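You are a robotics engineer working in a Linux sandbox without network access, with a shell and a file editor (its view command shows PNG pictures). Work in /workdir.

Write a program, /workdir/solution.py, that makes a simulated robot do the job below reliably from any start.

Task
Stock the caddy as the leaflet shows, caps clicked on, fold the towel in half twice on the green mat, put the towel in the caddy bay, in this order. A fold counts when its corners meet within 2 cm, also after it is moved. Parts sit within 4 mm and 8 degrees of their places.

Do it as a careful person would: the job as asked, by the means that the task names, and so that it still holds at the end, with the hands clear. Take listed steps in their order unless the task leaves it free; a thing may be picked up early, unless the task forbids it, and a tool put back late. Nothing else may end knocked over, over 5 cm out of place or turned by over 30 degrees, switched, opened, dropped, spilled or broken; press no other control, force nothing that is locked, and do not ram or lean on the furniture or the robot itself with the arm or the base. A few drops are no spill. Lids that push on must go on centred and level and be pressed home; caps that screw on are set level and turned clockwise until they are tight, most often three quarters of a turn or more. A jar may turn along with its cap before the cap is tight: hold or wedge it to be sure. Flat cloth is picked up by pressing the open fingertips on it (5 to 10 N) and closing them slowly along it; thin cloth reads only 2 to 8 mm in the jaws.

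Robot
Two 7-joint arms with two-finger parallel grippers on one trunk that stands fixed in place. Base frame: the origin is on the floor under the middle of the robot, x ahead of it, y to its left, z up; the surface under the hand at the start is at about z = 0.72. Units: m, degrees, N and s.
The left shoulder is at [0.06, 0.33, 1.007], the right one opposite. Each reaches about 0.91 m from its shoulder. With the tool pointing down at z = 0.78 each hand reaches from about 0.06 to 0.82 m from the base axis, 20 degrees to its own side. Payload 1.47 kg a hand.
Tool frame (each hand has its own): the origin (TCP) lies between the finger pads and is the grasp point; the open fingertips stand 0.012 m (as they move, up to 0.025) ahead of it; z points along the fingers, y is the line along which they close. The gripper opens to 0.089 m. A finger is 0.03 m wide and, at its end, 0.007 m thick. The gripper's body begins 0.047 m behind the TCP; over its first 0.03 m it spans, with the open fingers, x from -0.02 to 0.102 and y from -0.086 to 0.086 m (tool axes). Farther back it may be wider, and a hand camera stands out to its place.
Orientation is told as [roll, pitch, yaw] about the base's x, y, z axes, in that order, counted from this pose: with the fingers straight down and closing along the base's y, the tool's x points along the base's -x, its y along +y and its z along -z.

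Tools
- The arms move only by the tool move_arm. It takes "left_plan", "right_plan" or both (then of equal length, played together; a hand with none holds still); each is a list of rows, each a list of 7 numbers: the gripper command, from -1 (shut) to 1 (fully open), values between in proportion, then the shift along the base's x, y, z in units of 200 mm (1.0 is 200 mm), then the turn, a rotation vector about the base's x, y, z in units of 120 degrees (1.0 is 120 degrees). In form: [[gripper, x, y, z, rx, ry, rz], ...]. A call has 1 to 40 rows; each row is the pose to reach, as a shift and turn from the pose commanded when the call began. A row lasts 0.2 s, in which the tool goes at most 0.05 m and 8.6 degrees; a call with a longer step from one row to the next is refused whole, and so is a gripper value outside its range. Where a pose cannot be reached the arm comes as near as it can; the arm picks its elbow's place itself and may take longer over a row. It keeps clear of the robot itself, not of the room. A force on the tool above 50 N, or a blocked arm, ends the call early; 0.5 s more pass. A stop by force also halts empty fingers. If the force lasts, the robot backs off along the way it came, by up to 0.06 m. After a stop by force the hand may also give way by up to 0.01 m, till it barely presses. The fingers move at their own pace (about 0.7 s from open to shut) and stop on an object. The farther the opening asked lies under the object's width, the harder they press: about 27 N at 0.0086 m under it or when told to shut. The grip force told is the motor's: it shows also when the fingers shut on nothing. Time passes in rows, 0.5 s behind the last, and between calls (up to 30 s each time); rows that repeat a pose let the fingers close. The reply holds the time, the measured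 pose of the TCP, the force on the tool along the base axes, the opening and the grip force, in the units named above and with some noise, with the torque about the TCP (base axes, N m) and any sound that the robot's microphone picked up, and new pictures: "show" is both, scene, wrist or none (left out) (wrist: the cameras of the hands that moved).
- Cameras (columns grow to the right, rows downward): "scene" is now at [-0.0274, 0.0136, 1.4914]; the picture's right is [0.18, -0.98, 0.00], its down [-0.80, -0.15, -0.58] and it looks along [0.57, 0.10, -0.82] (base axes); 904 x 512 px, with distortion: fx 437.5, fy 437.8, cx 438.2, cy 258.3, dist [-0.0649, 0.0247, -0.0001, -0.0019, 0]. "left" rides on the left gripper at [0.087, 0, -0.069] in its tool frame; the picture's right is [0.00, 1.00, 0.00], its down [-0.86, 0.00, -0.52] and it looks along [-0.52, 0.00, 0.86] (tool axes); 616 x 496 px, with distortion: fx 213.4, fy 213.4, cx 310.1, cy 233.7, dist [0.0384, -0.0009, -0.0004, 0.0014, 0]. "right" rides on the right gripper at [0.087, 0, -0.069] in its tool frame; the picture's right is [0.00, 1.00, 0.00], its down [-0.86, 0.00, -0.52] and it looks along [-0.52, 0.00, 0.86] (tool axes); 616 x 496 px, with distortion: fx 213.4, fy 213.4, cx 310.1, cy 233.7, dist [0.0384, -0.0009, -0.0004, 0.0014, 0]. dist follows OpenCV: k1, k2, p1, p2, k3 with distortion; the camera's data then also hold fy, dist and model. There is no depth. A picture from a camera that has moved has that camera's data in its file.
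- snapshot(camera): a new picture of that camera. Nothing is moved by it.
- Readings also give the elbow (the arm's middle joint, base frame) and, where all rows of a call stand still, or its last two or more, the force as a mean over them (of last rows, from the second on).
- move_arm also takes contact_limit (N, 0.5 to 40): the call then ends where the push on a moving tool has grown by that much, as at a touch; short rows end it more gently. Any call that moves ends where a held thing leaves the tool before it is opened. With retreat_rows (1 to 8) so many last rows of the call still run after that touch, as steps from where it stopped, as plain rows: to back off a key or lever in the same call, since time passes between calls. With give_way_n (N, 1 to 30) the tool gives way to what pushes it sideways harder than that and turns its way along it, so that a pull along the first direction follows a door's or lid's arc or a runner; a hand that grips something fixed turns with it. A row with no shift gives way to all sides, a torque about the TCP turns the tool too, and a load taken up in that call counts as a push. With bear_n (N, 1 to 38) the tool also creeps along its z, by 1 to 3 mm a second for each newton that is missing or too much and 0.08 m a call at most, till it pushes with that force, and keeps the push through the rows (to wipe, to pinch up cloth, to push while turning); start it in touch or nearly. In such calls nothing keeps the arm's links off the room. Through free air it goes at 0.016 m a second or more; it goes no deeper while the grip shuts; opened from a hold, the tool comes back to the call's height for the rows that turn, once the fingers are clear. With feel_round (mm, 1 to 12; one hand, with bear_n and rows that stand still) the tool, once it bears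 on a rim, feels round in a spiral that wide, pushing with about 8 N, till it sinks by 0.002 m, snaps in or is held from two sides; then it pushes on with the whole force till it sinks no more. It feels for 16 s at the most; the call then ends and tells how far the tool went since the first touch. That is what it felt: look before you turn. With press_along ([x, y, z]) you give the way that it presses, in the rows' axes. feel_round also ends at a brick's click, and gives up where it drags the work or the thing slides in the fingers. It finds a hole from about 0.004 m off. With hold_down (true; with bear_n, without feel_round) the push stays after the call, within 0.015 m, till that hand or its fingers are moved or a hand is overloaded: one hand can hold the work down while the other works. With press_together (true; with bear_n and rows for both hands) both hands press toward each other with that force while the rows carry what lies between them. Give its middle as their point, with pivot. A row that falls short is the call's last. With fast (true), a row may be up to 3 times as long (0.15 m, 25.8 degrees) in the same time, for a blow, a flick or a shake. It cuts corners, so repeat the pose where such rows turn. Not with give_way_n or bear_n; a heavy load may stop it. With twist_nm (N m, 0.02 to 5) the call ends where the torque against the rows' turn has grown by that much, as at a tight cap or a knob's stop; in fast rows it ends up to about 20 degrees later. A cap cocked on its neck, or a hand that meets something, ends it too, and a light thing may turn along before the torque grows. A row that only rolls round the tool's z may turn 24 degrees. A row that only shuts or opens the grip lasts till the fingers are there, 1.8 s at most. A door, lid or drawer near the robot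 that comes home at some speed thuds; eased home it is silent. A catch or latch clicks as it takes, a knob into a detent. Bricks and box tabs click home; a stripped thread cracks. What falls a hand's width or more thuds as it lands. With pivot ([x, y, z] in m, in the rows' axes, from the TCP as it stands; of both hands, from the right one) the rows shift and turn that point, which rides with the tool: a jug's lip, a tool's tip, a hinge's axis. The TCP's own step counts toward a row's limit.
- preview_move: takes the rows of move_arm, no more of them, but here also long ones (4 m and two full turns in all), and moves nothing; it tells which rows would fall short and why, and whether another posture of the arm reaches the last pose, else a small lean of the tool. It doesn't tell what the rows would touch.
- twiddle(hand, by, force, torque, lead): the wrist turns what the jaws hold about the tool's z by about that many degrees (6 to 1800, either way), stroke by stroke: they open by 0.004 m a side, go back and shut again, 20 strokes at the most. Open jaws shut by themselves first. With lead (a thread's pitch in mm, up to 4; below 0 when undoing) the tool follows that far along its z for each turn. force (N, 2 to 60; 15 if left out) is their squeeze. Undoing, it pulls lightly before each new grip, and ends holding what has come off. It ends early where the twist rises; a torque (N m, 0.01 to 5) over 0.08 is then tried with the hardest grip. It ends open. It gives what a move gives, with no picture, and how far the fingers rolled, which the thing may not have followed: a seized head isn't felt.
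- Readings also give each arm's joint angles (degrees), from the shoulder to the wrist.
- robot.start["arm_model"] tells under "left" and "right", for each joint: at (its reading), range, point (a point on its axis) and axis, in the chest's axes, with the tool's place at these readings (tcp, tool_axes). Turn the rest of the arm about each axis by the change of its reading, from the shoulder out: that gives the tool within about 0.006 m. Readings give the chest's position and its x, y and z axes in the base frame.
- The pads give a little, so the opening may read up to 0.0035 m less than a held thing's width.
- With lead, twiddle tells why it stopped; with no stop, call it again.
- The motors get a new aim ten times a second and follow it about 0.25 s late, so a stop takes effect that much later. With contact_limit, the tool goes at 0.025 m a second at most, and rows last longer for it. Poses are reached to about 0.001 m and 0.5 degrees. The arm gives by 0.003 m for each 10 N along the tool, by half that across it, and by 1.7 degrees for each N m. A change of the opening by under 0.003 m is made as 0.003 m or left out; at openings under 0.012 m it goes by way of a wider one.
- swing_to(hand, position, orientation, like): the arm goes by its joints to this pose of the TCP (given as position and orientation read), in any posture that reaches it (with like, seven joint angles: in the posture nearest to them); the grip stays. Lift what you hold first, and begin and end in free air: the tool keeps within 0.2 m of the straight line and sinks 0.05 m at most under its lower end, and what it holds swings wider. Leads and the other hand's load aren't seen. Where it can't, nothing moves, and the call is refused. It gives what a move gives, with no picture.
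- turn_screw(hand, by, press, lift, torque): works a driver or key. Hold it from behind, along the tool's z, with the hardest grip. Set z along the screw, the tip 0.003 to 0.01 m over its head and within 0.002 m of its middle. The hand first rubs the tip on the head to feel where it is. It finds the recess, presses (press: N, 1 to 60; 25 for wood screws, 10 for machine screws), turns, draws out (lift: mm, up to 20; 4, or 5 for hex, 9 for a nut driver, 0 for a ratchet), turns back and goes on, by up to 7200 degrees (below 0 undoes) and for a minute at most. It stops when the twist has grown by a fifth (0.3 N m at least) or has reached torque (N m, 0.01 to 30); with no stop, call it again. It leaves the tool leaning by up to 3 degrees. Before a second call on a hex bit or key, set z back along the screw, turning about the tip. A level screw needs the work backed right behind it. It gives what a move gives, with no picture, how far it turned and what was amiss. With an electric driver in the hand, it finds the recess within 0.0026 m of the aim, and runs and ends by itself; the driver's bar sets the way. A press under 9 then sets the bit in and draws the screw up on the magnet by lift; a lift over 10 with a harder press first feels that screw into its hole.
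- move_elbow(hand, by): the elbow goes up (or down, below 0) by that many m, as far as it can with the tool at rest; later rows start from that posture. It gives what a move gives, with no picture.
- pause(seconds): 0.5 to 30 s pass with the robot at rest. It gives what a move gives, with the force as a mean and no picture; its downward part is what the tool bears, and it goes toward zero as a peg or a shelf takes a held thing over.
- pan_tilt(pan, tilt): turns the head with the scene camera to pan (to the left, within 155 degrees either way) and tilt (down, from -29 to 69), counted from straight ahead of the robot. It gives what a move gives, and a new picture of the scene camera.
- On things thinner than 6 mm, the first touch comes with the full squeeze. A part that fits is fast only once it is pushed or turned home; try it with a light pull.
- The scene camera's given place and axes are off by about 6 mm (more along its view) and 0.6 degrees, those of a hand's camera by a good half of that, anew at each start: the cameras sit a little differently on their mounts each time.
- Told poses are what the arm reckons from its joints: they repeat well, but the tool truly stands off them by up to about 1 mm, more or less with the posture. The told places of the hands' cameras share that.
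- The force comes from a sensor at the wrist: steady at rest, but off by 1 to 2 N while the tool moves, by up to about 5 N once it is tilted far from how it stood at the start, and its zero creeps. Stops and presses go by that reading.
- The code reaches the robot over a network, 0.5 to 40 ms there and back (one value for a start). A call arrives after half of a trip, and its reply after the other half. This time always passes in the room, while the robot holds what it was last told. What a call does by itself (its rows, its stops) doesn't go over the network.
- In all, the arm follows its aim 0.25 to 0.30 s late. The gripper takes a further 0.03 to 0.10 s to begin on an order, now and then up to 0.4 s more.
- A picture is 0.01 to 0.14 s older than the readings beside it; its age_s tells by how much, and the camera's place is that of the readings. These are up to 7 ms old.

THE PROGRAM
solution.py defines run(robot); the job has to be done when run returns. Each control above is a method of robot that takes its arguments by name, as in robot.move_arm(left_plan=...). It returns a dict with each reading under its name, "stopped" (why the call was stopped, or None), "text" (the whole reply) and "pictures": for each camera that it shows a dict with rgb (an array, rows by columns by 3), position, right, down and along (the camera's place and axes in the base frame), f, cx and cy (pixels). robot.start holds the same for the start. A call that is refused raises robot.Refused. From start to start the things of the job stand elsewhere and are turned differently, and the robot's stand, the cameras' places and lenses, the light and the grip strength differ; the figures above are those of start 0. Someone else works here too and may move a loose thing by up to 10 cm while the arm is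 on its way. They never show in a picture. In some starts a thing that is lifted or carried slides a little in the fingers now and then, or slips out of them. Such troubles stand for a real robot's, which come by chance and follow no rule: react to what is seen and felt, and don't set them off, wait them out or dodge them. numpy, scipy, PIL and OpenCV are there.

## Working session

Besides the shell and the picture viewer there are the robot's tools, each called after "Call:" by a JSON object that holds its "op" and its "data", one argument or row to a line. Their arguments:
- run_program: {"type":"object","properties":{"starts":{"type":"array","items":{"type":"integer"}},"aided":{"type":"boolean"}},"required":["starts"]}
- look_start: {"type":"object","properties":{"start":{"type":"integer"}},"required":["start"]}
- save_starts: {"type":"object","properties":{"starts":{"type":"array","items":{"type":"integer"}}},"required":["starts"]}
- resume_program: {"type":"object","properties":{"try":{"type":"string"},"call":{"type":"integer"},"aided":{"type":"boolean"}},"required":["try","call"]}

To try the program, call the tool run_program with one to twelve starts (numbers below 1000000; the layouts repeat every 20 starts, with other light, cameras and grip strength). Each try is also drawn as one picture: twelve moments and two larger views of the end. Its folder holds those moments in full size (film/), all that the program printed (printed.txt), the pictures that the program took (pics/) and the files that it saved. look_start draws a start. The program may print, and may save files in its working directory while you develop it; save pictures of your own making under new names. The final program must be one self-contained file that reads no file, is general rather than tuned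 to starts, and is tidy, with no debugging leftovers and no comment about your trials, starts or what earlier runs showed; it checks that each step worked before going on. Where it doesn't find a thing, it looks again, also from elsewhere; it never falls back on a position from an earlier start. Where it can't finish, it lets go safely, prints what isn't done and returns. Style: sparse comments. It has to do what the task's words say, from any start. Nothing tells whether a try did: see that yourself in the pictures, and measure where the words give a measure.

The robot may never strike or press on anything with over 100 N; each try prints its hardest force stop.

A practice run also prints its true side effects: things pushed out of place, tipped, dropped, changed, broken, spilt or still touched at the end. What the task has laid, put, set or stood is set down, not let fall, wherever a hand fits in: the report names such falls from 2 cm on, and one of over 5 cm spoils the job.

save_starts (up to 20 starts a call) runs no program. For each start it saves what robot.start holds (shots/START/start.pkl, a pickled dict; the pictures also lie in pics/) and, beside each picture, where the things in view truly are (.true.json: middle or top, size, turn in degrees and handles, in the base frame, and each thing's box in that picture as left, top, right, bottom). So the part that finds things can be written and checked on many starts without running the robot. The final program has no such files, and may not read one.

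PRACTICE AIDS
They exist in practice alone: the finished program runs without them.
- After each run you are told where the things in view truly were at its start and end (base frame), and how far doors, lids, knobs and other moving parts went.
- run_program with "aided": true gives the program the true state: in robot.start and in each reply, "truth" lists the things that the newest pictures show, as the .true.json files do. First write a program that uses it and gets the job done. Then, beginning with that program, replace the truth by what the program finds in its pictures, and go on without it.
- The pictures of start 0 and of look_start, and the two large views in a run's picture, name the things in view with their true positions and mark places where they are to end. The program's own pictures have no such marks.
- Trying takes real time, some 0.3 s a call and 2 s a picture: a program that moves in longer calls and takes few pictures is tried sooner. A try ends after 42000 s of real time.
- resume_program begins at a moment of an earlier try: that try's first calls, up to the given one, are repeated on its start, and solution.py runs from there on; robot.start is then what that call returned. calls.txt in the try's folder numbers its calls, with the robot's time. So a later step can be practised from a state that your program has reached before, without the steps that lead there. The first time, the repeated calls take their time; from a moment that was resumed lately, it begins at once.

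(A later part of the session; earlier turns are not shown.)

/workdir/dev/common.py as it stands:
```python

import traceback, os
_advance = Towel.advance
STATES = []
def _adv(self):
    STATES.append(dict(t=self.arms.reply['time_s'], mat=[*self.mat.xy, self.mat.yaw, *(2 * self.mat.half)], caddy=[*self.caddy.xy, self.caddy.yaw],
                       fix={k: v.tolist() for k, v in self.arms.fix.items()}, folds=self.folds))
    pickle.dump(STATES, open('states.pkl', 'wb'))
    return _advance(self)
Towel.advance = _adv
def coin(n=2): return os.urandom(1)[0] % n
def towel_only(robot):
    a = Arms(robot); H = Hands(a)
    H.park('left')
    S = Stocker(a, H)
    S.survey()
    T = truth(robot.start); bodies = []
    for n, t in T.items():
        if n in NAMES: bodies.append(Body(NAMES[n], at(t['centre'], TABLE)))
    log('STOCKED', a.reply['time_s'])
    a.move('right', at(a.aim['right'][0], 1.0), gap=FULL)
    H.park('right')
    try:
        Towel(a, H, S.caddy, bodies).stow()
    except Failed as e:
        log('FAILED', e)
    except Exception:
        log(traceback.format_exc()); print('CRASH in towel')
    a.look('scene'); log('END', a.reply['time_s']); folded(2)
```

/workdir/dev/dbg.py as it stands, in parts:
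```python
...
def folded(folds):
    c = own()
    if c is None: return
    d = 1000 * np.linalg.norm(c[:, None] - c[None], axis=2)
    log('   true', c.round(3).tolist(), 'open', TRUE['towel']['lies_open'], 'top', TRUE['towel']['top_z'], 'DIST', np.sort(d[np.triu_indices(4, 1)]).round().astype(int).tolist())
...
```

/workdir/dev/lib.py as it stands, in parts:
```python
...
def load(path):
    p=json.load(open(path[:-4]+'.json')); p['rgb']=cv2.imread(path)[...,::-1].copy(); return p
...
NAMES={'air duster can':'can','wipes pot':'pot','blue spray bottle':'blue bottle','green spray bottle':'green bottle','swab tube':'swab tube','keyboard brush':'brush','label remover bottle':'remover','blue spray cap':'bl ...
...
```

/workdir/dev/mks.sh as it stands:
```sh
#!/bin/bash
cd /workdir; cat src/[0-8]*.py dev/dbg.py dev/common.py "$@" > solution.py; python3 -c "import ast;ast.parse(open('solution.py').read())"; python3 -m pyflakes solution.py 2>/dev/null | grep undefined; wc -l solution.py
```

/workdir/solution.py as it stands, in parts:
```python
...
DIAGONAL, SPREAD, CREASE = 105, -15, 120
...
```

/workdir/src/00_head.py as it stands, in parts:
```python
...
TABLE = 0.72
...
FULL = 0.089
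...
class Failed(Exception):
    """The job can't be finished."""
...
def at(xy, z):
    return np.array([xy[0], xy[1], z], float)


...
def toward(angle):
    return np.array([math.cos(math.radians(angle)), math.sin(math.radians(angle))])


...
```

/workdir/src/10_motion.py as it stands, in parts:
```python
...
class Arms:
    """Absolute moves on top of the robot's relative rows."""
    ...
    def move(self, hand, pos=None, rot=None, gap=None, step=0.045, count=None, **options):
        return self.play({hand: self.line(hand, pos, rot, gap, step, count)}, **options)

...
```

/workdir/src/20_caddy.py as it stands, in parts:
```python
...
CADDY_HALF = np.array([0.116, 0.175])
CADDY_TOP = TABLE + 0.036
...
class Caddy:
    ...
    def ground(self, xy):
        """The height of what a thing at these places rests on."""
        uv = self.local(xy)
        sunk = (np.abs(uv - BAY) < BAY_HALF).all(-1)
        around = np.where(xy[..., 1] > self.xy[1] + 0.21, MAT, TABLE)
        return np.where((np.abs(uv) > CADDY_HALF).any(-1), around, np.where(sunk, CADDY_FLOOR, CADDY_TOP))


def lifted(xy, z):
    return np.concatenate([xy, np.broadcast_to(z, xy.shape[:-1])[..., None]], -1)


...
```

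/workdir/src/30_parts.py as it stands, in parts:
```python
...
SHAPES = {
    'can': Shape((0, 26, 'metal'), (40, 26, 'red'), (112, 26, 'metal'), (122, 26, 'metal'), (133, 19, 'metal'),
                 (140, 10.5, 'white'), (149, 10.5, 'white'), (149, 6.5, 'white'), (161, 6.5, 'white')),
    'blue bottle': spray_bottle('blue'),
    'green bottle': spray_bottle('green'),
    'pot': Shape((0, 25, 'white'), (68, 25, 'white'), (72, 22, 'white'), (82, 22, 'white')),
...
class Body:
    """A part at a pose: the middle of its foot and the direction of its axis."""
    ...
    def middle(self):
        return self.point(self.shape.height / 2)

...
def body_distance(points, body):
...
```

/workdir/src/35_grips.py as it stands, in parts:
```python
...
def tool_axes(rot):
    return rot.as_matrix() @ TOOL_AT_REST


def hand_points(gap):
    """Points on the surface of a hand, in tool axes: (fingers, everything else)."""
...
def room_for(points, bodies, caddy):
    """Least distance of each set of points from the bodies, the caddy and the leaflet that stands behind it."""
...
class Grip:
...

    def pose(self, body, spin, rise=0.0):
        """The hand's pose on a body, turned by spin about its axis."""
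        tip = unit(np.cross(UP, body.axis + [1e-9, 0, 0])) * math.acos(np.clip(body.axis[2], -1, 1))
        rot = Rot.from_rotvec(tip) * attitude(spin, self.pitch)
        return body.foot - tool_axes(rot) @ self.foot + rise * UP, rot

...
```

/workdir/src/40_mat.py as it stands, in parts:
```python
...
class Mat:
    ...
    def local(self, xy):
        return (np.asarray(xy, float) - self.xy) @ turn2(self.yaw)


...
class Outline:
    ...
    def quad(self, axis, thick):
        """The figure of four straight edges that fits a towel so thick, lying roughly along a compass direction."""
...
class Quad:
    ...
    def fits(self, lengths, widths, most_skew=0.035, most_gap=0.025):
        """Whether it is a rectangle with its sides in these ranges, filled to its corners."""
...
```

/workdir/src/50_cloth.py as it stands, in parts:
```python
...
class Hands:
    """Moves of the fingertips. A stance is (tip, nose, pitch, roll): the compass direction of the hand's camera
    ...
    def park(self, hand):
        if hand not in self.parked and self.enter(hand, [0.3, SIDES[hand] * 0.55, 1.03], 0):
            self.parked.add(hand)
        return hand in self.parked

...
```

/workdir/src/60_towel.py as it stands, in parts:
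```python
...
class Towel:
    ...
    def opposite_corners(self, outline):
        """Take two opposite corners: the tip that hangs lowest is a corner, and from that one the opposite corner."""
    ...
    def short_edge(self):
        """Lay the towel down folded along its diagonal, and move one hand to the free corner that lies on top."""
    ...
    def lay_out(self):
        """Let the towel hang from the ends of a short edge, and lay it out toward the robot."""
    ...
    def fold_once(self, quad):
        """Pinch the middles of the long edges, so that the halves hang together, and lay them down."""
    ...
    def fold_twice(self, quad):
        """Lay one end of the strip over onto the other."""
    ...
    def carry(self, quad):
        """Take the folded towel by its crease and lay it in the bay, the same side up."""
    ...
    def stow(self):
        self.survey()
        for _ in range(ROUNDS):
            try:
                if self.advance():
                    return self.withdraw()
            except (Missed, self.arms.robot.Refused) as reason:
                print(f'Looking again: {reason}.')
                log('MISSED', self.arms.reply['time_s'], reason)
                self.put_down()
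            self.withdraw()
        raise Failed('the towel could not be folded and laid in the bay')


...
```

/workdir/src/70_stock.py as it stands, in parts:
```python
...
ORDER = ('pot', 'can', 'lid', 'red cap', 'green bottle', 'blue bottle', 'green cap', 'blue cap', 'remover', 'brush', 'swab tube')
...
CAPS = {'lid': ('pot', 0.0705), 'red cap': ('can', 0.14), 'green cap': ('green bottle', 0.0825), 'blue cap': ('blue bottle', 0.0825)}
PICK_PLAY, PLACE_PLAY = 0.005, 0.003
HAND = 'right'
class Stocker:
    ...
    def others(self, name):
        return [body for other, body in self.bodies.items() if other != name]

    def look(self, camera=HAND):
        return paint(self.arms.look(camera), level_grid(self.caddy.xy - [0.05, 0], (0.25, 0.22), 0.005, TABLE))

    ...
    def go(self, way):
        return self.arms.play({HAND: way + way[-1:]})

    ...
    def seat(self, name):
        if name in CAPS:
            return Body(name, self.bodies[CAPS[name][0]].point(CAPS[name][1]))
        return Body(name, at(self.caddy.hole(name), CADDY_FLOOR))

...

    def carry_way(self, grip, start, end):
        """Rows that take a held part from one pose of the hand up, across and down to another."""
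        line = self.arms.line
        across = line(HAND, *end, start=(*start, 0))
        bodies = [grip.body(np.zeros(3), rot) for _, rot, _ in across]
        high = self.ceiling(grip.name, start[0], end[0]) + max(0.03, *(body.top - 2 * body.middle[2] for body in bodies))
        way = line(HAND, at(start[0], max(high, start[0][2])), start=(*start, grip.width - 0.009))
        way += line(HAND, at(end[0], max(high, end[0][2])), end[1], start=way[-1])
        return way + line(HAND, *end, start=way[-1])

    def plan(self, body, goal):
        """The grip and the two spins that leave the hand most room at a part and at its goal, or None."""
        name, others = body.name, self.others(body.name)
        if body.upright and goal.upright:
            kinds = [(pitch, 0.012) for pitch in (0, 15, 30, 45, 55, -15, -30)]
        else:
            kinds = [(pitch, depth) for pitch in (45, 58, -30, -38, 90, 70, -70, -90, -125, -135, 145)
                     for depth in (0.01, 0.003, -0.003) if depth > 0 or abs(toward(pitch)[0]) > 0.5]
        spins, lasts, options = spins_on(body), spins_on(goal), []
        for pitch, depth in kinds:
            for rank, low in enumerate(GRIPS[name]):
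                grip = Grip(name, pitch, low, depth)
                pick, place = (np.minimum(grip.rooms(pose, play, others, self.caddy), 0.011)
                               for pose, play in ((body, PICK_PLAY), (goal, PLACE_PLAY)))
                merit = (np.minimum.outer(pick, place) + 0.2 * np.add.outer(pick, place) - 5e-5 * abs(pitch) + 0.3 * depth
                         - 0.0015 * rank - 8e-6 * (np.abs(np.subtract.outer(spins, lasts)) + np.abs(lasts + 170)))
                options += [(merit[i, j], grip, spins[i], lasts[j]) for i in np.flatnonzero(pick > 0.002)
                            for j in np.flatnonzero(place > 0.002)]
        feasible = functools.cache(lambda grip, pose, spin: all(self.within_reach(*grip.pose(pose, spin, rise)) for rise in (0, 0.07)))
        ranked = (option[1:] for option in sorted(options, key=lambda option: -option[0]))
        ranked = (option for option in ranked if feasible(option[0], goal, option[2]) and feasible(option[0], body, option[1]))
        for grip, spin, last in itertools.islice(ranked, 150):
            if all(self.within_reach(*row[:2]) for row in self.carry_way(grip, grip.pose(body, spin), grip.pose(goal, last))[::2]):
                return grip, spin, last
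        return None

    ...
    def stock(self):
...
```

```bash
cd /workdir && cat src/30_parts.py; sed -n 1,45p src/20_caddy.py
```

```text
# ---------------------------------------------------------------- the parts

COLOURS = ('red', 'orange', 'yellow', 'green', 'teal', 'blue', 'white', 'dark', 'wood', 'metal')
HUES = {'red': (358, 11, 0.3), 'orange': (20, 7, 0.62), 'yellow': (46, 8, 0.58), 'green': (127, 19, 0.33),
        'teal': (180, 14, 0.35), 'blue': (222, 15, 0.42)}
WOOD = np.array([0.86, 0.78, 0.62])


class Shape:
    """A round part: outline points (height, radius in mm) with the colour from each point to the next."""

    def __init__(self, *outline):
        self.z, self.r = (np.array([point[k] for point in outline]) / 1000 for k in (0, 1))
        self.colours = [COLOURS.index(point[2]) for point in outline]
        self.height, self.radius = self.z[-1], self.r.max()
        self.main = max(set(self.colours) - {COLOURS.index('metal')},
                        key=lambda c: np.diff(self.z)[np.array(self.colours[:-1]) == c].sum())

    def radius_at(self, z):
        return np.interp(z, self.z + np.arange(len(self.z)) * 1e-7, self.r)


def spray_bottle(colour):
    return Shape((0, 19, colour), (72, 19, colour), (82, 11, 'white'), (82, 10.5, 'white'), (92, 10.5, 'white'),
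                 (92, 6.5, 'white'), (104, 6.5, 'white'))


def plain_cap(colour, height=27, radius=13.3):
    return Shape((0, radius, colour), (height, radius, colour))


SHAPES = {
    'can': Shape((0, 26, 'metal'), (40, 26, 'red'), (112, 26, 'metal'), (122, 26, 'metal'), (133, 19, 'metal'),
                 (140, 10.5, 'white'), (149, 10.5, 'white'), (149, 6.5, 'white'), (161, 6.5, 'white')),
    'blue bottle': spray_bottle('blue'),
    'green bottle': spray_bottle('green'),
    'pot': Shape((0, 25, 'white'), (68, 25, 'white'), (72, 22, 'white'), (82, 22, 'white')),
    'remover': Shape((0, 14, 'orange'), (55, 14, 'orange'), (61, 9, 'dark'), (75, 9, 'dark')),
    'swab tube': Shape((0, 14, 'yellow'), (65, 14, 'white'), (65, 14.3, 'white'), (78, 14.3, 'white')),
    'brush': Shape((0, 11.7, 'dark'), (45, 11.7, 'metal'), (57, 11.7, 'dark'), (57, 10, 'dark'), (76, 12.7, 'dark'),
                   (80, 11, 'dark')),
    'lid': plain_cap('teal', 17, 25),
    'red cap': plain_cap('red'),
    'blue cap': plain_cap('blue'),
    'green cap': plain_cap('green'),
}


class Body:
    """A part at a pose: the middle of its foot and the direction of its axis."""

    def __init__(self, name, foot, axis=UP):
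        self.name, self.shape = name, SHAPES[name]
        self.foot, self.axis = np.array(foot, float), unit(axis)

    def point(self, height):
        return self.foot + self.axis * height

    @property
    def middle(self):
        return self.point(self.shape.height / 2)

    @property
    def upright(self):
        return bool(self.axis[2] > 0.97)

    @property
    def top(self):
        """The height of its highest point."""
        return self.middle[2] + abs(self.axis[2]) * self.shape.height / 2 + np.linalg.norm(self.axis[:2]) * self.shape.radius

    def frame(self, eye):
        """Axes (toward the eye, across, along) and the eye's distance from and along the axis."""
        offset = eye - self.foot
        along = offset @ self.axis
        out = offset - along * self.axis + 1e-6 * np.cross(self.axis, [0.3, 0.5, 0.7])
        return np.array([unit(out), np.cross(self.axis, unit(out)), self.axis]), np.linalg.norm(out), along


def ramp(value, low, high):
    return np.clip((value - low) / (high - low), 0, 1)


def balanced(view, wood_points):
    """The picture scaled so that the table top, seen at most of the given points, has a fixed colour."""
    image = cv2.GaussianBlur(view.rgb.astype(np.float32), (0, 0), 0.7) + 1
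    pixels = view.project(wood_points)
    seen = view.sample(image, wood_points)[in_sight(view, pixels)]
    seen = seen[(seen[:, 0] > 0.9 * seen[:, 2]) & (seen[:, 2] > 0.5 * seen[:, 0]) & (seen[:, 0] > 0.9 * seen[:, 1])]
    if len(seen) < 30:
        return image / 255
    bright = seen.sum(1)
    wood = np.median(seen[bright > 0.85 * np.percentile(bright, 85)], 0)
    return image * (WOOD / wood).astype(np.float32)


def paint(view, wood_points):
    """Add to a view how much each pixel looks like each colour, and its edge tensor."""
    image = balanced(view, wood_points)
    hue, sat, val = cv2.split(cv2.cvtColor(image, cv2.COLOR_RGB2HSV))
    maps = {name: ramp(np.abs(wrap(hue - mean)), width + 5, width - 2) * ramp(sat, least - 0.08, least + 0.05)
            * ramp(val, 0.06, 0.12) for name, (mean, width, least) in HUES.items()}
    warm = np.abs(wrap(hue - 35)) < 25
    maps['white'] = np.where(warm, ramp(sat, 0.2, 0.13), ramp(sat, 0.26, 0.18)) * ramp(val, 0.36, 0.5)
    maps['dark'] = ramp(val, 0.5, 0.4) * np.where(warm, ramp(sat, 0.6, 0.5), ramp(sat, 0.3, 0.18))
    maps['wood'] = warm * ramp(sat, 0.13, 0.2) * ramp(sat, 0.52, 0.44) * ramp(val, 0.4, 0.5)
    maps['metal'] = ramp(sat, 0.5, 0.35)
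    view.maps = np.dstack([maps[name] for name in COLOURS]).astype(np.float32)
    root = np.sqrt(image)
    dx, dy = (cv2.Sobel(root, cv2.CV_32F, *order, scale=1 / 8) for order in ((1, 0), (0, 1)))
    view.edges = np.dstack([(dx * dx).sum(2), (dx * dy).sum(2), (dy * dy).sum(2)])
    return view


def draw(view, body, labels, first):
    """Paint a body into a label picture, with first + its colours' numbers."""
    shape = body.shape
    axes, _, along = body.frame(view.pos)
    ring = np.array([toward(a) for a in range(0, 360, 10)]) @ axes[:2]
    rings = [np.round(view.project(body.point(z) + r * ring) * 16).astype(np.int32) for z, r in zip(shape.z, shape.r)]
    for k in sorted(range(len(rings) - 1), key=lambda k: -abs(shape.z[k:k + 2].mean() - along)):
        cv2.fillConvexPoly(labels, cv2.convexHull(np.vstack(rings[k:k + 2])), first + shape.colours[k], shift=4)


def silhouette(view, body, others):
    """Label picture: 1 + colour on the body, 100 and more where others hide it."""
    labels = np.zeros(view.rgb.shape[:2], np.uint8)
    draw(view, body, labels, 1)
    for other in others:
        stacked = np.linalg.norm((other.middle - body.middle)[:2]) < 0.01
        if (other.top > body.top if stacked else
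                np.linalg.norm((other.middle - view.pos)[:2]) < np.linalg.norm((body.middle - view.pos)[:2])):
            if ((np.array([other.foot, other.point(other.shape.height)]) - view.pos) @ view.axes[2]).min() > 0.03:
                draw(view, other, labels, 100)
    return labels


def outline(view, body, others):
    """Visible points on a body's outline and colour borders, with their normals in the picture."""
    shape = body.shape
    axes, out, along = body.frame(view.pos)
    points, tangents = [], []
    for z, r in zip(shape.z, shape.r):
        for angle in np.linspace(0, 360, int(2 * math.pi * r / 0.002), endpoint=False):
            points.append([*(r * toward(angle)), z])
            tangents.append([*toward(angle + 90), 0])
    for z in np.arange(0.001, shape.height, 0.002):
        r = shape.radius_at(z)
        slope = (shape.radius_at(z + 1e-5) - r) / 1e-5
        cosine = (r + slope * (along - z)) / out
        for side in (-1, 1) if abs(cosine) < 1 else ():
            way = toward(side * math.degrees(math.acos(cosine)))
            points.append([*(r * way), z])
            tangents.append([*(slope * way), 1])
    points = body.foot + np.array(points) @ axes
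    pixels = view.project(points)
    run = view.project(points + 1e-4 * np.array(tangents) @ axes) - pixels
    normals = run[:, ::-1] * [1, -1] / np.maximum(np.linalg.norm(run, axis=1), 1e-9)[:, None]
    keep = in_sight(view, pixels)
    points, pixels, normals = points[keep], pixels[keep], normals[keep]
    labels = silhouette(view, body, others)
    one, two = (labels[tuple(np.round(pixels + side * normals).astype(int).T[::-1])] for side in (-1.8, 1.8))
    keep = (one != two) & (np.maximum(one, two) < 100)
    return points[keep], normals[keep]


def edge_fit(views, body, others, shifts, turns=None):
    """Of the body's poses after small shifts (and turns about its middle), the one that lies best on edges."""
    turns = np.zeros_like(shifts) if turns is None else turns
    middle = body.middle
    total, count = np.zeros(len(shifts)), 0
    for view in views:
        points, normals = outline(view, body, others)
        if len(points) < 10:
            continue
        tensor = view.sample(view.edges, points + shifts[:, None] + np.cross(turns[:, None], points - middle))
        x, y = normals.T
        across = tensor[..., 0] * x * x + 2 * tensor[..., 1] * x * y + tensor[..., 2] * y * y
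        strength = np.sqrt(np.maximum(1.5 * across - 0.5 * (tensor[..., 0] + tensor[..., 2]), 0))
        total += (strength / (strength + 0.06)).sum(1)
        count += len(points)
    if not count:
        return body, 0.0
    best = total.argmax()
    turn = Rot.from_rotvec(turns[best])
    return Body(body.name, middle + shifts[best] + turn.apply(body.foot - middle), turn.apply(body.axis)), total[best] / count


def settle(views, body, others, reach):
    """Fit an upright body sideways."""
    quality = 0.0
    for half, step in ((reach, 0.001), (0.0012, 0.0002)):
        body, quality = edge_fit(views, body, others, level_grid((0, 0), half, step, 0).reshape(-1, 3))
    return body, quality


def body_distance(points, body):
    local = points - body.foot
    height = local @ body.axis
    out = np.sqrt(np.maximum((local ** 2).sum(-1) - height ** 2, 0))
    levels = np.unique(np.r_[body.shape.z, (body.shape.z[1:] + body.shape.z[:-1]) / 2])
    radii = body.shape.radius_at(levels - 1e-6)
    steps = [(z, r) for z, r in zip(levels, radii) if r > radii[levels > z].max(initial=0)]
    return np.min([np.hypot(np.maximum(out - r, 0), np.maximum(np.maximum(height - z, -height), 0)) for z, r in steps], 0)


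def apart(body, other):
    return body_distance(np.linspace(body.foot, body.point(body.shape.height), 9), other).min() - body.shape.radius


def likeness(views, body, others):
    """How well the colours on and around a body agree with it (up to 1), and on how many pixels."""
    total = weight = pixels = 0
    for view in views:
        if (body.foot - view.pos) @ view.axes[2] < 0.03:
            continue
        labels = silhouette(view, body, others)
        own = ((labels > 0) & (labels < 100)).astype(np.uint8)
        rim = cv2.dilate(own, np.ones((7, 7), np.uint8)) & ~cv2.dilate(own, np.ones((3, 3), np.uint8)) & (labels == 0)
        inner, outer = (np.argwhere(mask) for mask in (own & (labels != 1 + COLOURS.index('metal')), rim))
        inner, outer = (tuple(p[in_sight(view, p[:, ::-1])].T) for p in (inner, outer))
        if len(inner[0]) < 25 or len(outer[0]) < 10:
            continue
        colours = labels[inner].astype(int) - 1
        main = max(set(body.shape.colours) - {COLOURS.index('metal')}, key=lambda c: (colours == c).sum())
        size = math.sqrt(len(colours))
        total += size * (view.maps[(*inner, colours)].mean() - 0.8 * view.maps[outer][:, main].mean())
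        weight += size
        pixels += len(colours)
    return total / max(weight, 1), pixels


def tumble(views, body, others):
    """Fit a body that may lie at any slant."""
    dice = np.random.default_rng(0)
    quality = 0.0
    for size in (0.006, 0.004, 0.0025, 0.0015, 0.0008):
        shifts, turns = dice.normal(size=(2, 1200, 3)) * [1, 1, 0.6] * size * (np.arange(1200) > 0)[:, None]
        body, quality = edge_fit(views, body, others, shifts, turns * 1.5 / body.shape.height)
    return body, quality


def votes(views, name, feet, axis):
    """Rough likeness of a part with its foot at each of many places."""
    shape = SHAPES[name]
    probes = []
    for z in np.linspace(0.1, 0.9, 5) * shape.height:
        r, colour = shape.radius_at(z), shape.colours[np.searchsorted(shape.z, z) - 1]
        if COLOURS[colour] != 'metal':
            probes += [(*(r * toward(a)), z, colour, 1) for a in (-50, 0, 50)]
            probes += [(0, side * (r + 0.006), z, colour, -0.7) for side in (-1, 1)]
    top, colour = shape.r[-1], shape.colours[-1]
    if axis[2]:
        probes += [(*(0.6 * top * toward(a)), shape.height, colour, 1) for a in range(0, 360, 72)]
        probes += [(*((top + 0.007) * toward(a)), shape.height, colour, -0.7) for a in (-90, -135, 180, 135, 90)]
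        probes += [(*((shape.r[0] + 0.007) * toward(a)), 0, COLOURS.index('wood'), 0.6) for a in (-90, -45, 0, 45, 90)]
    else:
        probes += [(0, 0, z, shape.main, -2) for z in (-0.015, shape.height + 0.015)]
    out, across, along, colours, weights = np.array(probes).T
    total, count = np.zeros(len(feet)), np.zeros(len(feet))
    for view in views:
        seen = in_sight(view, view.project(feet + axis * shape.height / 2))
        if not seen.any():
            continue
        side = np.cross(axis, view.pos - feet[seen])
        side /= np.linalg.norm(side, axis=1)[:, None] + 1e-9
        points = (feet[seen, None] + np.cross(side, axis)[:, None] * out[:, None] + side[:, None] * across[:, None]
                  + axis * along[:, None])
        x, y = np.clip(np.round(view.project(points)), 0, np.array(view.rgb.shape[1::-1]) - 1).astype(int).transpose(2, 0, 1)
        total[seen] += view.maps[y, x, colours.astype(int)] @ weights / weights.clip(0).sum()
        count[seen] += 1
    return total / (count + 0.6)


def find_part(views, name, spots, others, lying=False):
    """The best pose for a part on one of the spots beside the others, and how well it fits (0.8 and more is good)."""
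    shape = SHAPES[name]
    middles = spots + UP * (shape.radius if lying else shape.height / 2)
    for other in others:
        middles = middles[body_distance(np.minimum(middles, [9, 9, other.middle[2]]), other) > min(shape.radius, shape.height / 2) - 0.004]
    if lying:
        middles = middles[np.max([view.sample(view.maps[..., shape.main], middles[:, None])[:, 0] for view in views], 0) > 0.1]
    axes = [at(toward(a), 0) for a in range(0, 360, 15)] if lying else [UP]
    score = np.array([votes(views, name, middles - axis * shape.height / 2, axis) for axis in axes])
    best, best_fit = None, 0.0
    for _ in range(4):
        if score.max(initial=0) < 0.12:
            break
        k, i = np.unravel_index(score.argmax(), score.shape)
        score[np.ix_(np.array(axes) @ axes[k] > 0.7, np.linalg.norm(middles - middles[i], axis=1) < 0.02)] = 0
        body = Body(name, middles[i] - axes[k] * shape.height / 2, axes[k])
        body, quality = tumble(views, body, others) if lying else settle(views, body, others, 0.007)
        fit = quality + likeness(views, body, others)[0]
        if fit > best_fit:
            best, best_fit = body, fit
    return best, best_fit

# ---------------------------------------------------------------- the caddy

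# Caddy axes: u toward the row of large holes, v toward the bay. Holes as (u, v, radius), after the leaflet.
HOLES = {
    'can': (0.072, -0.0693, 0.0277), 'pot': (0.072, -0.1395, 0.0267),
    'blue bottle': (0.0, -0.0693, 0.0207), 'green bottle': (0.0, -0.1395, 0.0207),
    'swab tube': (-0.0701, -0.0571, 0.0155), 'brush': (-0.0701, -0.1032, 0.0135), 'remover': (-0.0701, -0.1493, 0.0155),
}
CADDY_HALF = np.array([0.116, 0.175])
CADDY_TOP = TABLE + 0.036
CADDY_FLOOR = TABLE + 0.005
PLATE = np.array([0.0, -0.104])
BAY = np.array([0.0, 0.070])
BAY_HALF = np.array([0.111, 0.1])


class Caddy:
    def __init__(self, x, y, yaw):
        self.xy, self.yaw = np.array([x, y], float), float(yaw)

    def world(self, uv):
        return self.xy + np.asarray(uv, float) @ turn2(self.yaw).T

    def local(self, xy):
        return (np.asarray(xy, float) - self.xy) @ turn2(self.yaw)

    def hole(self, name):
        return self.world(HOLES[name][:2])

    def ground(self, xy):
        """The height of what a thing at these places rests on."""
        uv = self.local(xy)
        sunk = (np.abs(uv - BAY) < BAY_HALF).all(-1)
        around = np.where(xy[..., 1] > self.xy[1] + 0.21, MAT, TABLE)
        return np.where((np.abs(uv) > CADDY_HALF).any(-1), around, np.where(sunk, CADDY_FLOOR, CADDY_TOP))


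def lifted(xy, z):
    return np.concatenate([xy, np.broadcast_to(z, xy.shape[:-1])[..., None]], -1)


def level_grid(centre, half, cell, z):
    xs, ys = (np.arange(c - h, c + h + cell / 2, cell) for c, h in zip(centre, np.broadcast_to(half, 2)))
    return lifted(np.stack(np.meshgrid(xs, ys, indexing='ij'), -1), z)
```

```bash
cd /workdir && cat dev/e32.py dev/t_caps.py dev/lib.py; cat dev/mock2.py | head -60
```

```text
# lays and inverts caps on purpose and photographs their ends; then lays a part against the caddy's wall
CAPSHOTS = []
def close_look(S, body, tag):
    outward = heading(body.middle[:2] - S.chain.shoulder[:2])
    for nose in ([heading(body.axis), heading(-body.axis)] if abs(body.axis[2]) < .5 else [outward]):
        for up in (0, 0.05):
            z = S.ceiling(body.name, body.middle, body.middle) + up
            xy = body.middle[:2] + (0.0 if abs(body.axis[2]) > .5 else 0.045 + 0.9 * (z - .8)) * toward(nose)
            z = max(z, S.ceiling(body.name, at(xy, 0), at(xy, 0)))
            try: S.reach_for(*S.hands.pose(HAND, at(xy, z), nose, 0), FULL)
            except Missed: log('  no reach', round(wrap(nose - outward))); continue
            S.look(); CAPSHOTS.append(dict(k=len(SHOTS) - 1, name=body.name, foot=body.foot, axis=body.axis, tag=tag, nose=nose, caddy=[*S.caddy.xy, S.caddy.yaw]))
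            pickle.dump(CAPSHOTS, open('caps.pkl', 'wb'))
def transfer(S, name, goals):
    body = S.bodies[name]
    for goal in goals:
        plan = S.clear_of_all(goal) > .015 and S.plan(body, goal)
        if plan:
            grip, spin, last = plan
            log('transfer', name, grip.pitch, grip.foot.round(3), spin, last, goal.foot.round(3), goal.axis.round(1))
            S.pick(body, grip, spin); S.set_down(grip, goal, last); S.review(goal)
            b = S.bodies[name]
            if b.axis @ goal.axis < 0: S.bodies[name] = Body(name, b.point(b.shape.height), -b.axis)
            log('   now', TRUE[name]['centre'], TRUE[name]['tilt'], TRUE[name]['yaw'], 'goal', goal.middle.round(3))
            return True
    log('no transfer', name)
_adv2 = Stocker.advance
DONE = set()
def adv2(S, name):
    sh = SHAPES[name]
    if name in CAPS and name not in DONE:
        DONE.add(name)
        close_look(S, S.bodies[name], 'up')
        stands = [p for p in itertools.takewhile(lambda p: p.upright, S.stopovers(S.bodies[name]))]
        angles = np.random.default_rng(coin(256)).permutation(np.arange(0, 360, 30))
        lying = [Body(name, st.foot - at(toward(a), 0) * sh.height / 2 + sh.radius * UP, at(toward(a), 0)) for st in stands for a in angles]
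        if transfer(S, name, lying):
            close_look(S, S.bodies[name], 'lying')
            if coin(3) and transfer(S, name, [Body(name, st.point(sh.height), -UP) for st in stands]):
                close_look(S, S.bodies[name], 'down')
    if name == WALL and name not in DONE:
        DONE.add(name)
        ax = at(toward(S.caddy.yaw + 90), 0)
        goals = [Body(name, at(S.caddy.world([(-1 if abs(wrap(S.caddy.yaw)) < 90 else 1) * (CADDY_HALF[0] + sh.radius + d), v]), TABLE + sh.radius) - s * ax * sh.height / 2, s * ax) for d in (.02, .026) for v in (.08, 0, -.08) for s in (1, -1)]
        if transfer(S, name, goals):
            S.roll_clear = lambda b: Stocker.roll_clear(S, b)
            b = S.bodies[name]; way = at(unit(S.caddy.xy - b.middle[:2]) * [1, 0], 0); way = unit(way)
            pos = S.touch(at(b.middle - .008 * way, b.middle[2] + sh.radius), [S.caddy.yaw, S.caddy.yaw + 180], S.others(name))
            S.go(S.arms.line(HAND, S.arms.aim[HAND][0] + 0.016 * way, step=0.004)); S.arms.move(HAND, pos + .016 * way + 0.02 * UP, step=0.01)
            S.review(b); log('   pushed to wall', TRUE[name]['centre'], 'from', b.middle.round(3))
    return _adv2(S, name)
Stocker.advance = adv2
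_review = Stocker.review
def review(S, body):
    _review(S, body); b = S.bodies[body.name]
    if b.axis @ body.axis < -.5: S.bodies[b.name] = Body(b.name, b.point(b.shape.height), -b.axis)
    return False
Stocker.review = review
WALL = ['green bottle', 'remover', 'swab tube', 'brush'][coin(4)]
def run(robot):
    a = Arms(robot); H = Hands(a)
    H.park('left')
    try:
        Stocker(a, H).stock()
    except Failed as e:
        print('FAILED', e); log('FAILED', e)
    except Exception:
        log(traceback.format_exc()); print('CRASH in stock')
    log('STOCKED', a.reply['time_s'])
    a.move('right', at(a.aim['right'][0], 1.0), gap=FULL)
    H.park('right'); a.look('scene')
exec(open('/workdir/dev/lib.py').read())
ims=[]
for d in runs('034'):
    S=shots(d)
    for c in pickle.load(open(d+'/caps.pkl','rb')):
        s=S[c['k']]; t=s['T'].get(c['name'])
        if not t: continue
        v=view_of(s); p=v.project(np.array(t['centre'])); dist=np.linalg.norm(v.pos-t['centre']); h=int(213*(.024 if c['name']!='lid' else .036)/dist)
        im=cv2.getRectSubPix(v.rgb,(2*h,2*h),tuple(map(float,p))); im=cv2.resize(im,(84,84),interpolation=cv2.INTER_CUBIC)
        side='c' if toward(c['nose'])@c['axis'][:2]>.5 else 'o' if toward(c['nose'])@c['axis'][:2]<-.5 else ''
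        cv2.putText(im,f"{c['tag'][0]}{side} {t['tilt']} {dist*100:.0f}",(1,9),0,.33,(0,0,0),1); ims.append(im)
print(len(ims)); save('a',tile(ims,16))
import glob,pickle,json,sys,os,time,re
for _f in sorted(glob.glob('/workdir/src/[0-8]*.py')): exec(compile(open(_f).read(),_f,'exec'))
def save(n,im): cv2.imwrite('/workdir/tmp/'+n+'.png',np.ascontiguousarray(im[...,::-1]) if im.ndim==3 else im)
def tile(ims,cols):
    H=max(i.shape[0] for i in ims);W=max(i.shape[1] for i in ims)
    ims=[cv2.copyMakeBorder(i,0,H-i.shape[0],0,W-i.shape[1],0) for i in ims]
    while len(ims)%cols: ims.append(ims[0]*0)
    return np.vstack([np.hstack(ims[k:k+cols]) for k in range(0,len(ims),cols)])
def load(path):
    p=json.load(open(path[:-4]+'.json')); p['rgb']=cv2.imread(path)[...,::-1].copy(); return p
def runs(prefix): return sorted(glob.glob(f'/workdir/runs/{prefix}_start*'),key=lambda d:int(d.split('start')[-1]))
NAMES={'air duster can':'can','wipes pot':'pot','blue spray bottle':'blue bottle','green spray bottle':'green bottle','swab tube':'swab tube','keyboard brush':'brush','label remover bottle':'remover','blue spray cap':'blue cap','green spray cap':'green cap','red spray cap':'red cap','teal pot lid':'lid'}
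def shots(d):
    S=pickle.load(open(d+'/shots.pkl','rb')); P=[f for f in sorted(glob.glob(d+'/pics/*.png')) if not os.path.basename(f).startswith('000_')]
    for s,f in zip(S,P): s['file']=f; s['T']={NAMES.get(n,n):t for n,t in s['truth'].items()}
    return S
def view_of(s): return View(load(s['file']),s['fix'],s['gap'])
def pictures(d):
    """(call, time, camera, file) of each snapshot of a run"""
    calls=[l.split() for l in open(d+'/calls.txt') if l[0].isdigit()]
    fs=sorted((f for f in glob.glob(d+'/pics/*.png') if not os.path.basename(f).startswith('000_')),key=lambda f:int(os.path.basename(f).split('_')[0]))
    snaps=[c for c in calls if c[3]=='snapshot'][-len(fs):]
    return [(int(c[0]),float(c[1]),f.split('_')[-1][:-4],f) for c,f in zip(snaps,fs)]
# runs solution.py's stocking blind with ideal kinematics and ideal sight, to catch crashes
import sys,glob,json,pickle,numpy as np,os
from scipy.spatial.transform import Rotation as Rot
src=open('/workdir/dev/mock.py').read()
k=int(sys.argv[1]); G={}; exec(compile(open('/workdir/solution.py').read(),'solution.py','exec'),G)
exec(src[src.index('class Robot'):src.index("os.chdir")].replace("        s.pics=","        #").replace("        s.shots=","        #"))
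Robot.snapshot=lambda s,camera:{'pictures':{camera:s.start['pictures'][camera]}}
T={}
for f in glob.glob(f'/workdir/shots/{k}/pics/*.true.json'): T.update({t['name']:t for t in json.load(open(f))['things']})
S=G['Stocker']; c=T['cleaning caddy']
G['TRUE'].update({G['NAMES'].get(n,n):dict(t,t=0) for n,t in T.items()})
def survey(s): s.caddy=G['Caddy'](*c['centre'][:2],c['yaw']+90); s.hands.enter('right',[.5,-.2,.98],0)
def find(s): s.bodies.update({G['NAMES'][n]:G['Body'](G['NAMES'][n],G['at'](t['centre'],.72)) for n,t in T.items() if n in G['NAMES'] and G['NAMES'][n] not in s.placed})
def inspect(s,g): s.bodies[g.name]=g; return True
def push(s,l): s.arms.snaps+=1
S.survey,S.find_parts,S.confirm,S.inspect,S.push=survey,find,lambda s,b,r:b,inspect,push
G['paint']=lambda v,w:v
os.chdir('/workdir/tmp'); open('log.txt','w')
G['run'](Robot())
```

```bash
cd /workdir && cp src/70_stock.py old/70_stock_v4.py && python3 - <<'EOF'
p='src/70_stock.py'
s=open(p).read()
a=s.index("    def carry_way(self"); b=s.index("    def plan(self")
s=s[:a]+'''    def skyline(self, name, xy):
        """The height of the highest thing at or close to each of some places."""
        heights = np.where((np.abs(self.caddy.local(xy)) < CADDY_HALF + CLEAR).all(-1), CADDY_TOP, TABLE)
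        for body in self.others(name):
            heights = np.maximum(heights, body.top * (body_distance(lifted(xy, body.middle[2]), body) < CLEAR))
        return heights

    def carry_way(self, grip, start, end):
        """Rows that take a held part from one pose of the hand to another, no higher than it has to go."""
        line = self.arms.line
        way = [(*start, grip.width - 0.009)]
        across = way + line(HAND, *end, step=0.02, start=way[0])
        own = np.vstack([*hand_points(grip.width), grip.points()])
        points = np.array([at(pos, 0) + own @ tool_axes(rot).T for pos, rot, _ in across])
        needs = ndimage.maximum_filter1d((self.skyline(grip.name, points[..., :2]) + CLEAR - points[..., 2]).max(1), 3)
        needs[[0, -1]] = np.maximum(needs[[0, -1]], [start[0][2], end[0][2]])
        heights = np.minimum(np.maximum.accumulate(needs), np.maximum.accumulate(needs[::-1])[::-1])
        for (pos, rot, _), z in zip(across, heights):
            way += line(HAND, at(pos, z), rot, step=0.03, start=way[-1])
        return way[1:] + line(HAND, *end, step=0.03, start=way[-1])

'''+s[b:]
s=s.replace("PICK_PLAY, PLACE_PLAY = 0.005, 0.003","PICK_PLAY, PLACE_PLAY, CLEAR = 0.005, 0.003, 0.014")
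open(p,'w').write(s)
p='src/35_grips.py'
s=open(p).read()
s=s.replace('''    def pose(self, body, spin, rise=0.0):''','''    def points(self):
        """Points on the held part, in tool axes."""
        shape, across = SHAPES[self.name], np.array([[0, 1, 0], np.cross(self.axis, [0, 1, 0])])
        return np.array([self.foot + z * self.axis + shape.radius * toward(angle) @ across
                         for z in np.linspace(0, shape.height, 7) for angle in range(0, 360, 30)])

    def pose(self, body, spin, rise=0.0):''')
open(p,'w').write(s)
EOF
cat > dev/t_low.py <<'EOF'
# heights of carried parts over the ground along the way, all layouts
exec(open('/workdir/dev/lib.py').read())
log=lambda *a:None
class R: pass
out={}
for k in range(0,20,int(sys.argv[1])):
    r=R(); r.start=pickle.load(open(f'/workdir/shots/{k}/start.pkl','rb')); A=Arms(r); S=Stocker(A,Hands(A))
    T={}
    for f in glob.glob(f'/workdir/shots/{k}/pics/*.true.json'): T.update({t['name']:t for t in json.load(open(f))['things']})
    c=T['cleaning caddy']; S.caddy=Caddy(*c['centre'][:2],c['yaw']+90)
    S.bodies={NAMES[n]:Body(NAMES[n],at(t['centre'],TABLE)) for n,t in T.items() if n in NAMES}
    t0=time.time()
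    for n in ORDER:
        if n not in S.bodies: S.bodies[n]=S.seat(n); continue
        b=S.bodies[n]; seat=S.seat(n); pl=S.plan(b,seat)
        if not pl: print(k,n,'no plan'); S.bodies[n]=seat; continue
        g,s1,s2=pl
        way=S.carry_way(g,g.pose(b,s1),g.pose(seat,s2,(S.bodies[CAPS[n][0]].top if n in CAPS else CADDY_TOP)-seat.foot[2]+.012))
        feet=np.array([g.body(p,r).foot for p,r,_ in way]); h=feet[:,2]-S.caddy.ground(feet[:,:2])
        own=np.vstack([*hand_points(g.width),g.points()])
        room=min(room_for(p+own@tool_axes(r).T,S.others(n),S.caddy) for p,r,_ in way[3:-3])
        out.setdefault(n,[]).append((len(way),h.mean(),h[:12].mean(),h.max(),room))
        if k==0: print(n,(h*100).round().astype(int).tolist())
        S.bodies[n]=seat
    print(k,'%.1f s'%(time.time()-t0),end='; ')
print()
for n,v in out.items(): v=np.array(v); print(n,v.mean(0).round(3),v[:,-1].min().round(4))
EOF
cd dev && python3 t_low.py 2
```

```text
pot [3, 5, 5, 5, 1, 1, 1, 1, 1, 1, 1, 1, 1, 1, 1, 1]
can [1, 2, 3, 5, 5, 5, 1, 5, 5, 5, 5, 5, 5, 5, 5, 5, 1, 1, 1, 1, 1]
lid [1, 1, 1, 3, 5, 5, 5, 5, 1, 1, 1, 1, 4, 6, 9, 10, 12, 14, 14, 14, 12, 9, 6]
red cap [1, 1, 1, 3, 5, 5, 5, 1, 1, 1, 1, 1, 1, 1, 4, 7, 9, 12, 14, 14, 14, 14, 14, 14]
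green bottle [3, 5, 5, 5, 5, 5, 5, 1, 1, 2, 2, 2, 2, 2, 1, 1]
blue bottle [1, 1, 1, 1, 1, 1, 1, 3, 5, 5, 5, 5, 5, 1, 1, 1, 2, 2, 1]
green cap [1, 1, 1, 1, 1, 1, 4, 5, 5, 5, 5, 1, 4, 6, 7, 9, 9, 9, 9, 9]
blue cap [1, 1, 1, 1, 1, 1, 1, 3, 5, 5, 5, 1, 1, 4, 6, 7, 9, 9, 9, 9, 9]
remover [1, 1, 3, 6, 6, 6, 6, 5, 5, 5, 5, 5, 5, 5, 5, 5, 5, 5, 1, 1, 1, 1, 1]
brush [1, 1, 1, 1, 1, 1, 1, 1, 3, 5, 5, 1, 1, 1, 1]
swab tube [1, 1, 1, 1, 1, 1, 1, 1, 3, 5, 5, 5, 5, 5, 2, 2, 1]
0 2.6 s; 2 3.4 s; 4 2.7 s; 6 2.9 s; 8 2.7 s; 10 3.1 s; 12 2.7 s; 14 2.9 s; 16 2.9 s; 18 2.7 s; 
pot [18.3    0.025  0.033  0.057  0.026] 0.0158
can [2.49e+01 5.20e-02 7.30e-02 9.90e-02 1.80e-02] 0.014
lid [2.33e+01 5.80e-02 3.30e-02 1.30e-01 1.60e-02] 0.014
red cap [2.70e+01 7.10e-02 4.70e-02 1.47e-01 1.80e-02] 0.014
green bottle [1.91e+01 3.80e-02 5.20e-02 7.30e-02 1.40e-02] 0.014
blue bottle [15.9    0.027  0.028  0.053  0.026] 0.0189
green cap [2.06e+01 5.10e-02 3.60e-02 8.80e-02 1.90e-02] 0.014
blue cap [2.07e+01 6.00e-02 4.80e-02 9.30e-02 1.90e-02] 0.014
remover [20.9    0.028  0.03   0.059  0.022] 0.014
brush [15.2    0.022  0.022  0.051  0.024] 0.0202
swab tube [16.4    0.022  0.022  0.05   0.026] 0.0207
```

```bash
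cd /workdir && cat > dev/e35.py <<'EOF'

T0 = {}
def advance(self):
    outline = self.outline()
    strip, flat = outline.quad(CREASE, 0.004 * self.folds), outline.quad(SPREAD, 0)
    log('STEP', self.arms.reply['time_s'], 'folds', self.folds)
    STATES.append(dict(t=self.arms.reply['time_s'], mat=[*self.mat.xy, self.mat.yaw, *(2 * self.mat.half)], caddy=[*self.caddy.xy, self.caddy.yaw],
                       fix={k: v.tolist() for k, v in self.arms.fix.items()}, folds=self.folds))
    pickle.dump(STATES, open('states.pkl', 'wb'))
    folded(self.folds)
    spent = self.arms.reply['time_s'] - T0.setdefault('t', self.arms.reply['time_s'])
    if spent > 400: raise Failed('time')
    if self.folds == 2 and strip.fits((0.12, 0.19), (0.15, 0.22), .06, .04):
        self.carry(strip)
        return True
    if self.folds == 1 and strip.fits((0.25, 0.33), (0.15, 0.215), .05, .035):
        self.fold_twice(strip)
        self.folds = 2
        return False
    self.folds = 0
    if flat.fits((0.305, 0.38), (0.25, 0.315), 0.05, 0.035) and flat.sides[3] > 0.28:
        self.fold_once(flat)
        self.folds = 1
        return False
    if spent > 200: raise Failed('time')
    self.opposite_corners(outline)
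    self.short_edge()
    self.lay_out()
    return False
Towel.advance = advance

def run(robot):
    a = Arms(robot); H = Hands(a)
    H.park('left')
    S = Stocker(a, H)
    try:
        S.stock()
    except Failed as e:
        print('FAILED', e); log('FAILED', e)
    except Exception:
        log(traceback.format_exc()); print('CRASH in stock')
    log('STOCKED', a.reply['time_s'])
    a.move('right', at(a.aim['right'][0], 1.0), gap=FULL)
    H.park('right')
    try:
        if a.reply['time_s'] < 600: Towel(a, H, S.caddy, list(S.bodies.values())).stow()
    except Failed as e:
        log('FAILED', e)
    except Exception:
        log(traceback.format_exc()); print('CRASH in towel')
    a.look('scene'); log('END', a.reply['time_s']); folded(2)
EOF
sed -i "s/print(f'Looking again: {reason}.')/pass/" /dev/null; dev/mks.sh dev/e35.py; cd dev && timeout 300 python3 mock2.py 3 2>&1 | tail -5; tail -12 ../tmp/log.txt | cut -c1-200
```

```text
1955 solution.py
Looking again: the fingers caught no cloth.
Looking again: the fingers caught no cloth.
Looking again: the fingers caught no cloth.
Looking again: the fingers caught no cloth.
Looking again: the fingers caught no cloth.
   true [[0.59, 0.273, 0.723], [0.652, 0.198, 0.754], [0.633, 0.128, 0.723], [0.428, 0.217, 0.723]] open 0.29 top 0.776 DIST [79, 102, 151, 171, 223, 227]
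   quad [[0.69, 0.281], [0.526, 0.32], [0.407, 0.192], [0.608, 0.105]] sides [0.168 0.175 0.219 0.194] skew 0.066 gaps [0.02  0.003 0.039 0.02 ] filled 0.913
  scoop left [0.433 0.226] -11 from [0.435 0.224] -11 true corner 3 at 10 z 0.723
   pinch 299.0 {'left': np.float64(0.0)}
  scoop left [0.433 0.226] -11 from [0.435 0.224] -11 true corner 3 at 10 z 0.723
   pinch 306.0 {'left': np.float64(0.0)}
  scoop left [0.433 0.226] -11 from [0.435 0.224] -11 true corner 3 at 10 z 0.723
   pinch 313.0 {'left': np.float64(0.0)}
MISSED 313.0 the fingers caught no cloth
FAILED the towel could not be folded and laid in the bay
END 314.0
   true [[0.59, 0.273, 0.723], [0.652, 0.198, 0.754], [0.633, 0.128, 0.723], [0.428, 0.217, 0.723]] open 0.29 top 0.776 DIST [79, 102, 151, 171, 223, 227]sed: couldn't edit /dev/null: not a regular file
```

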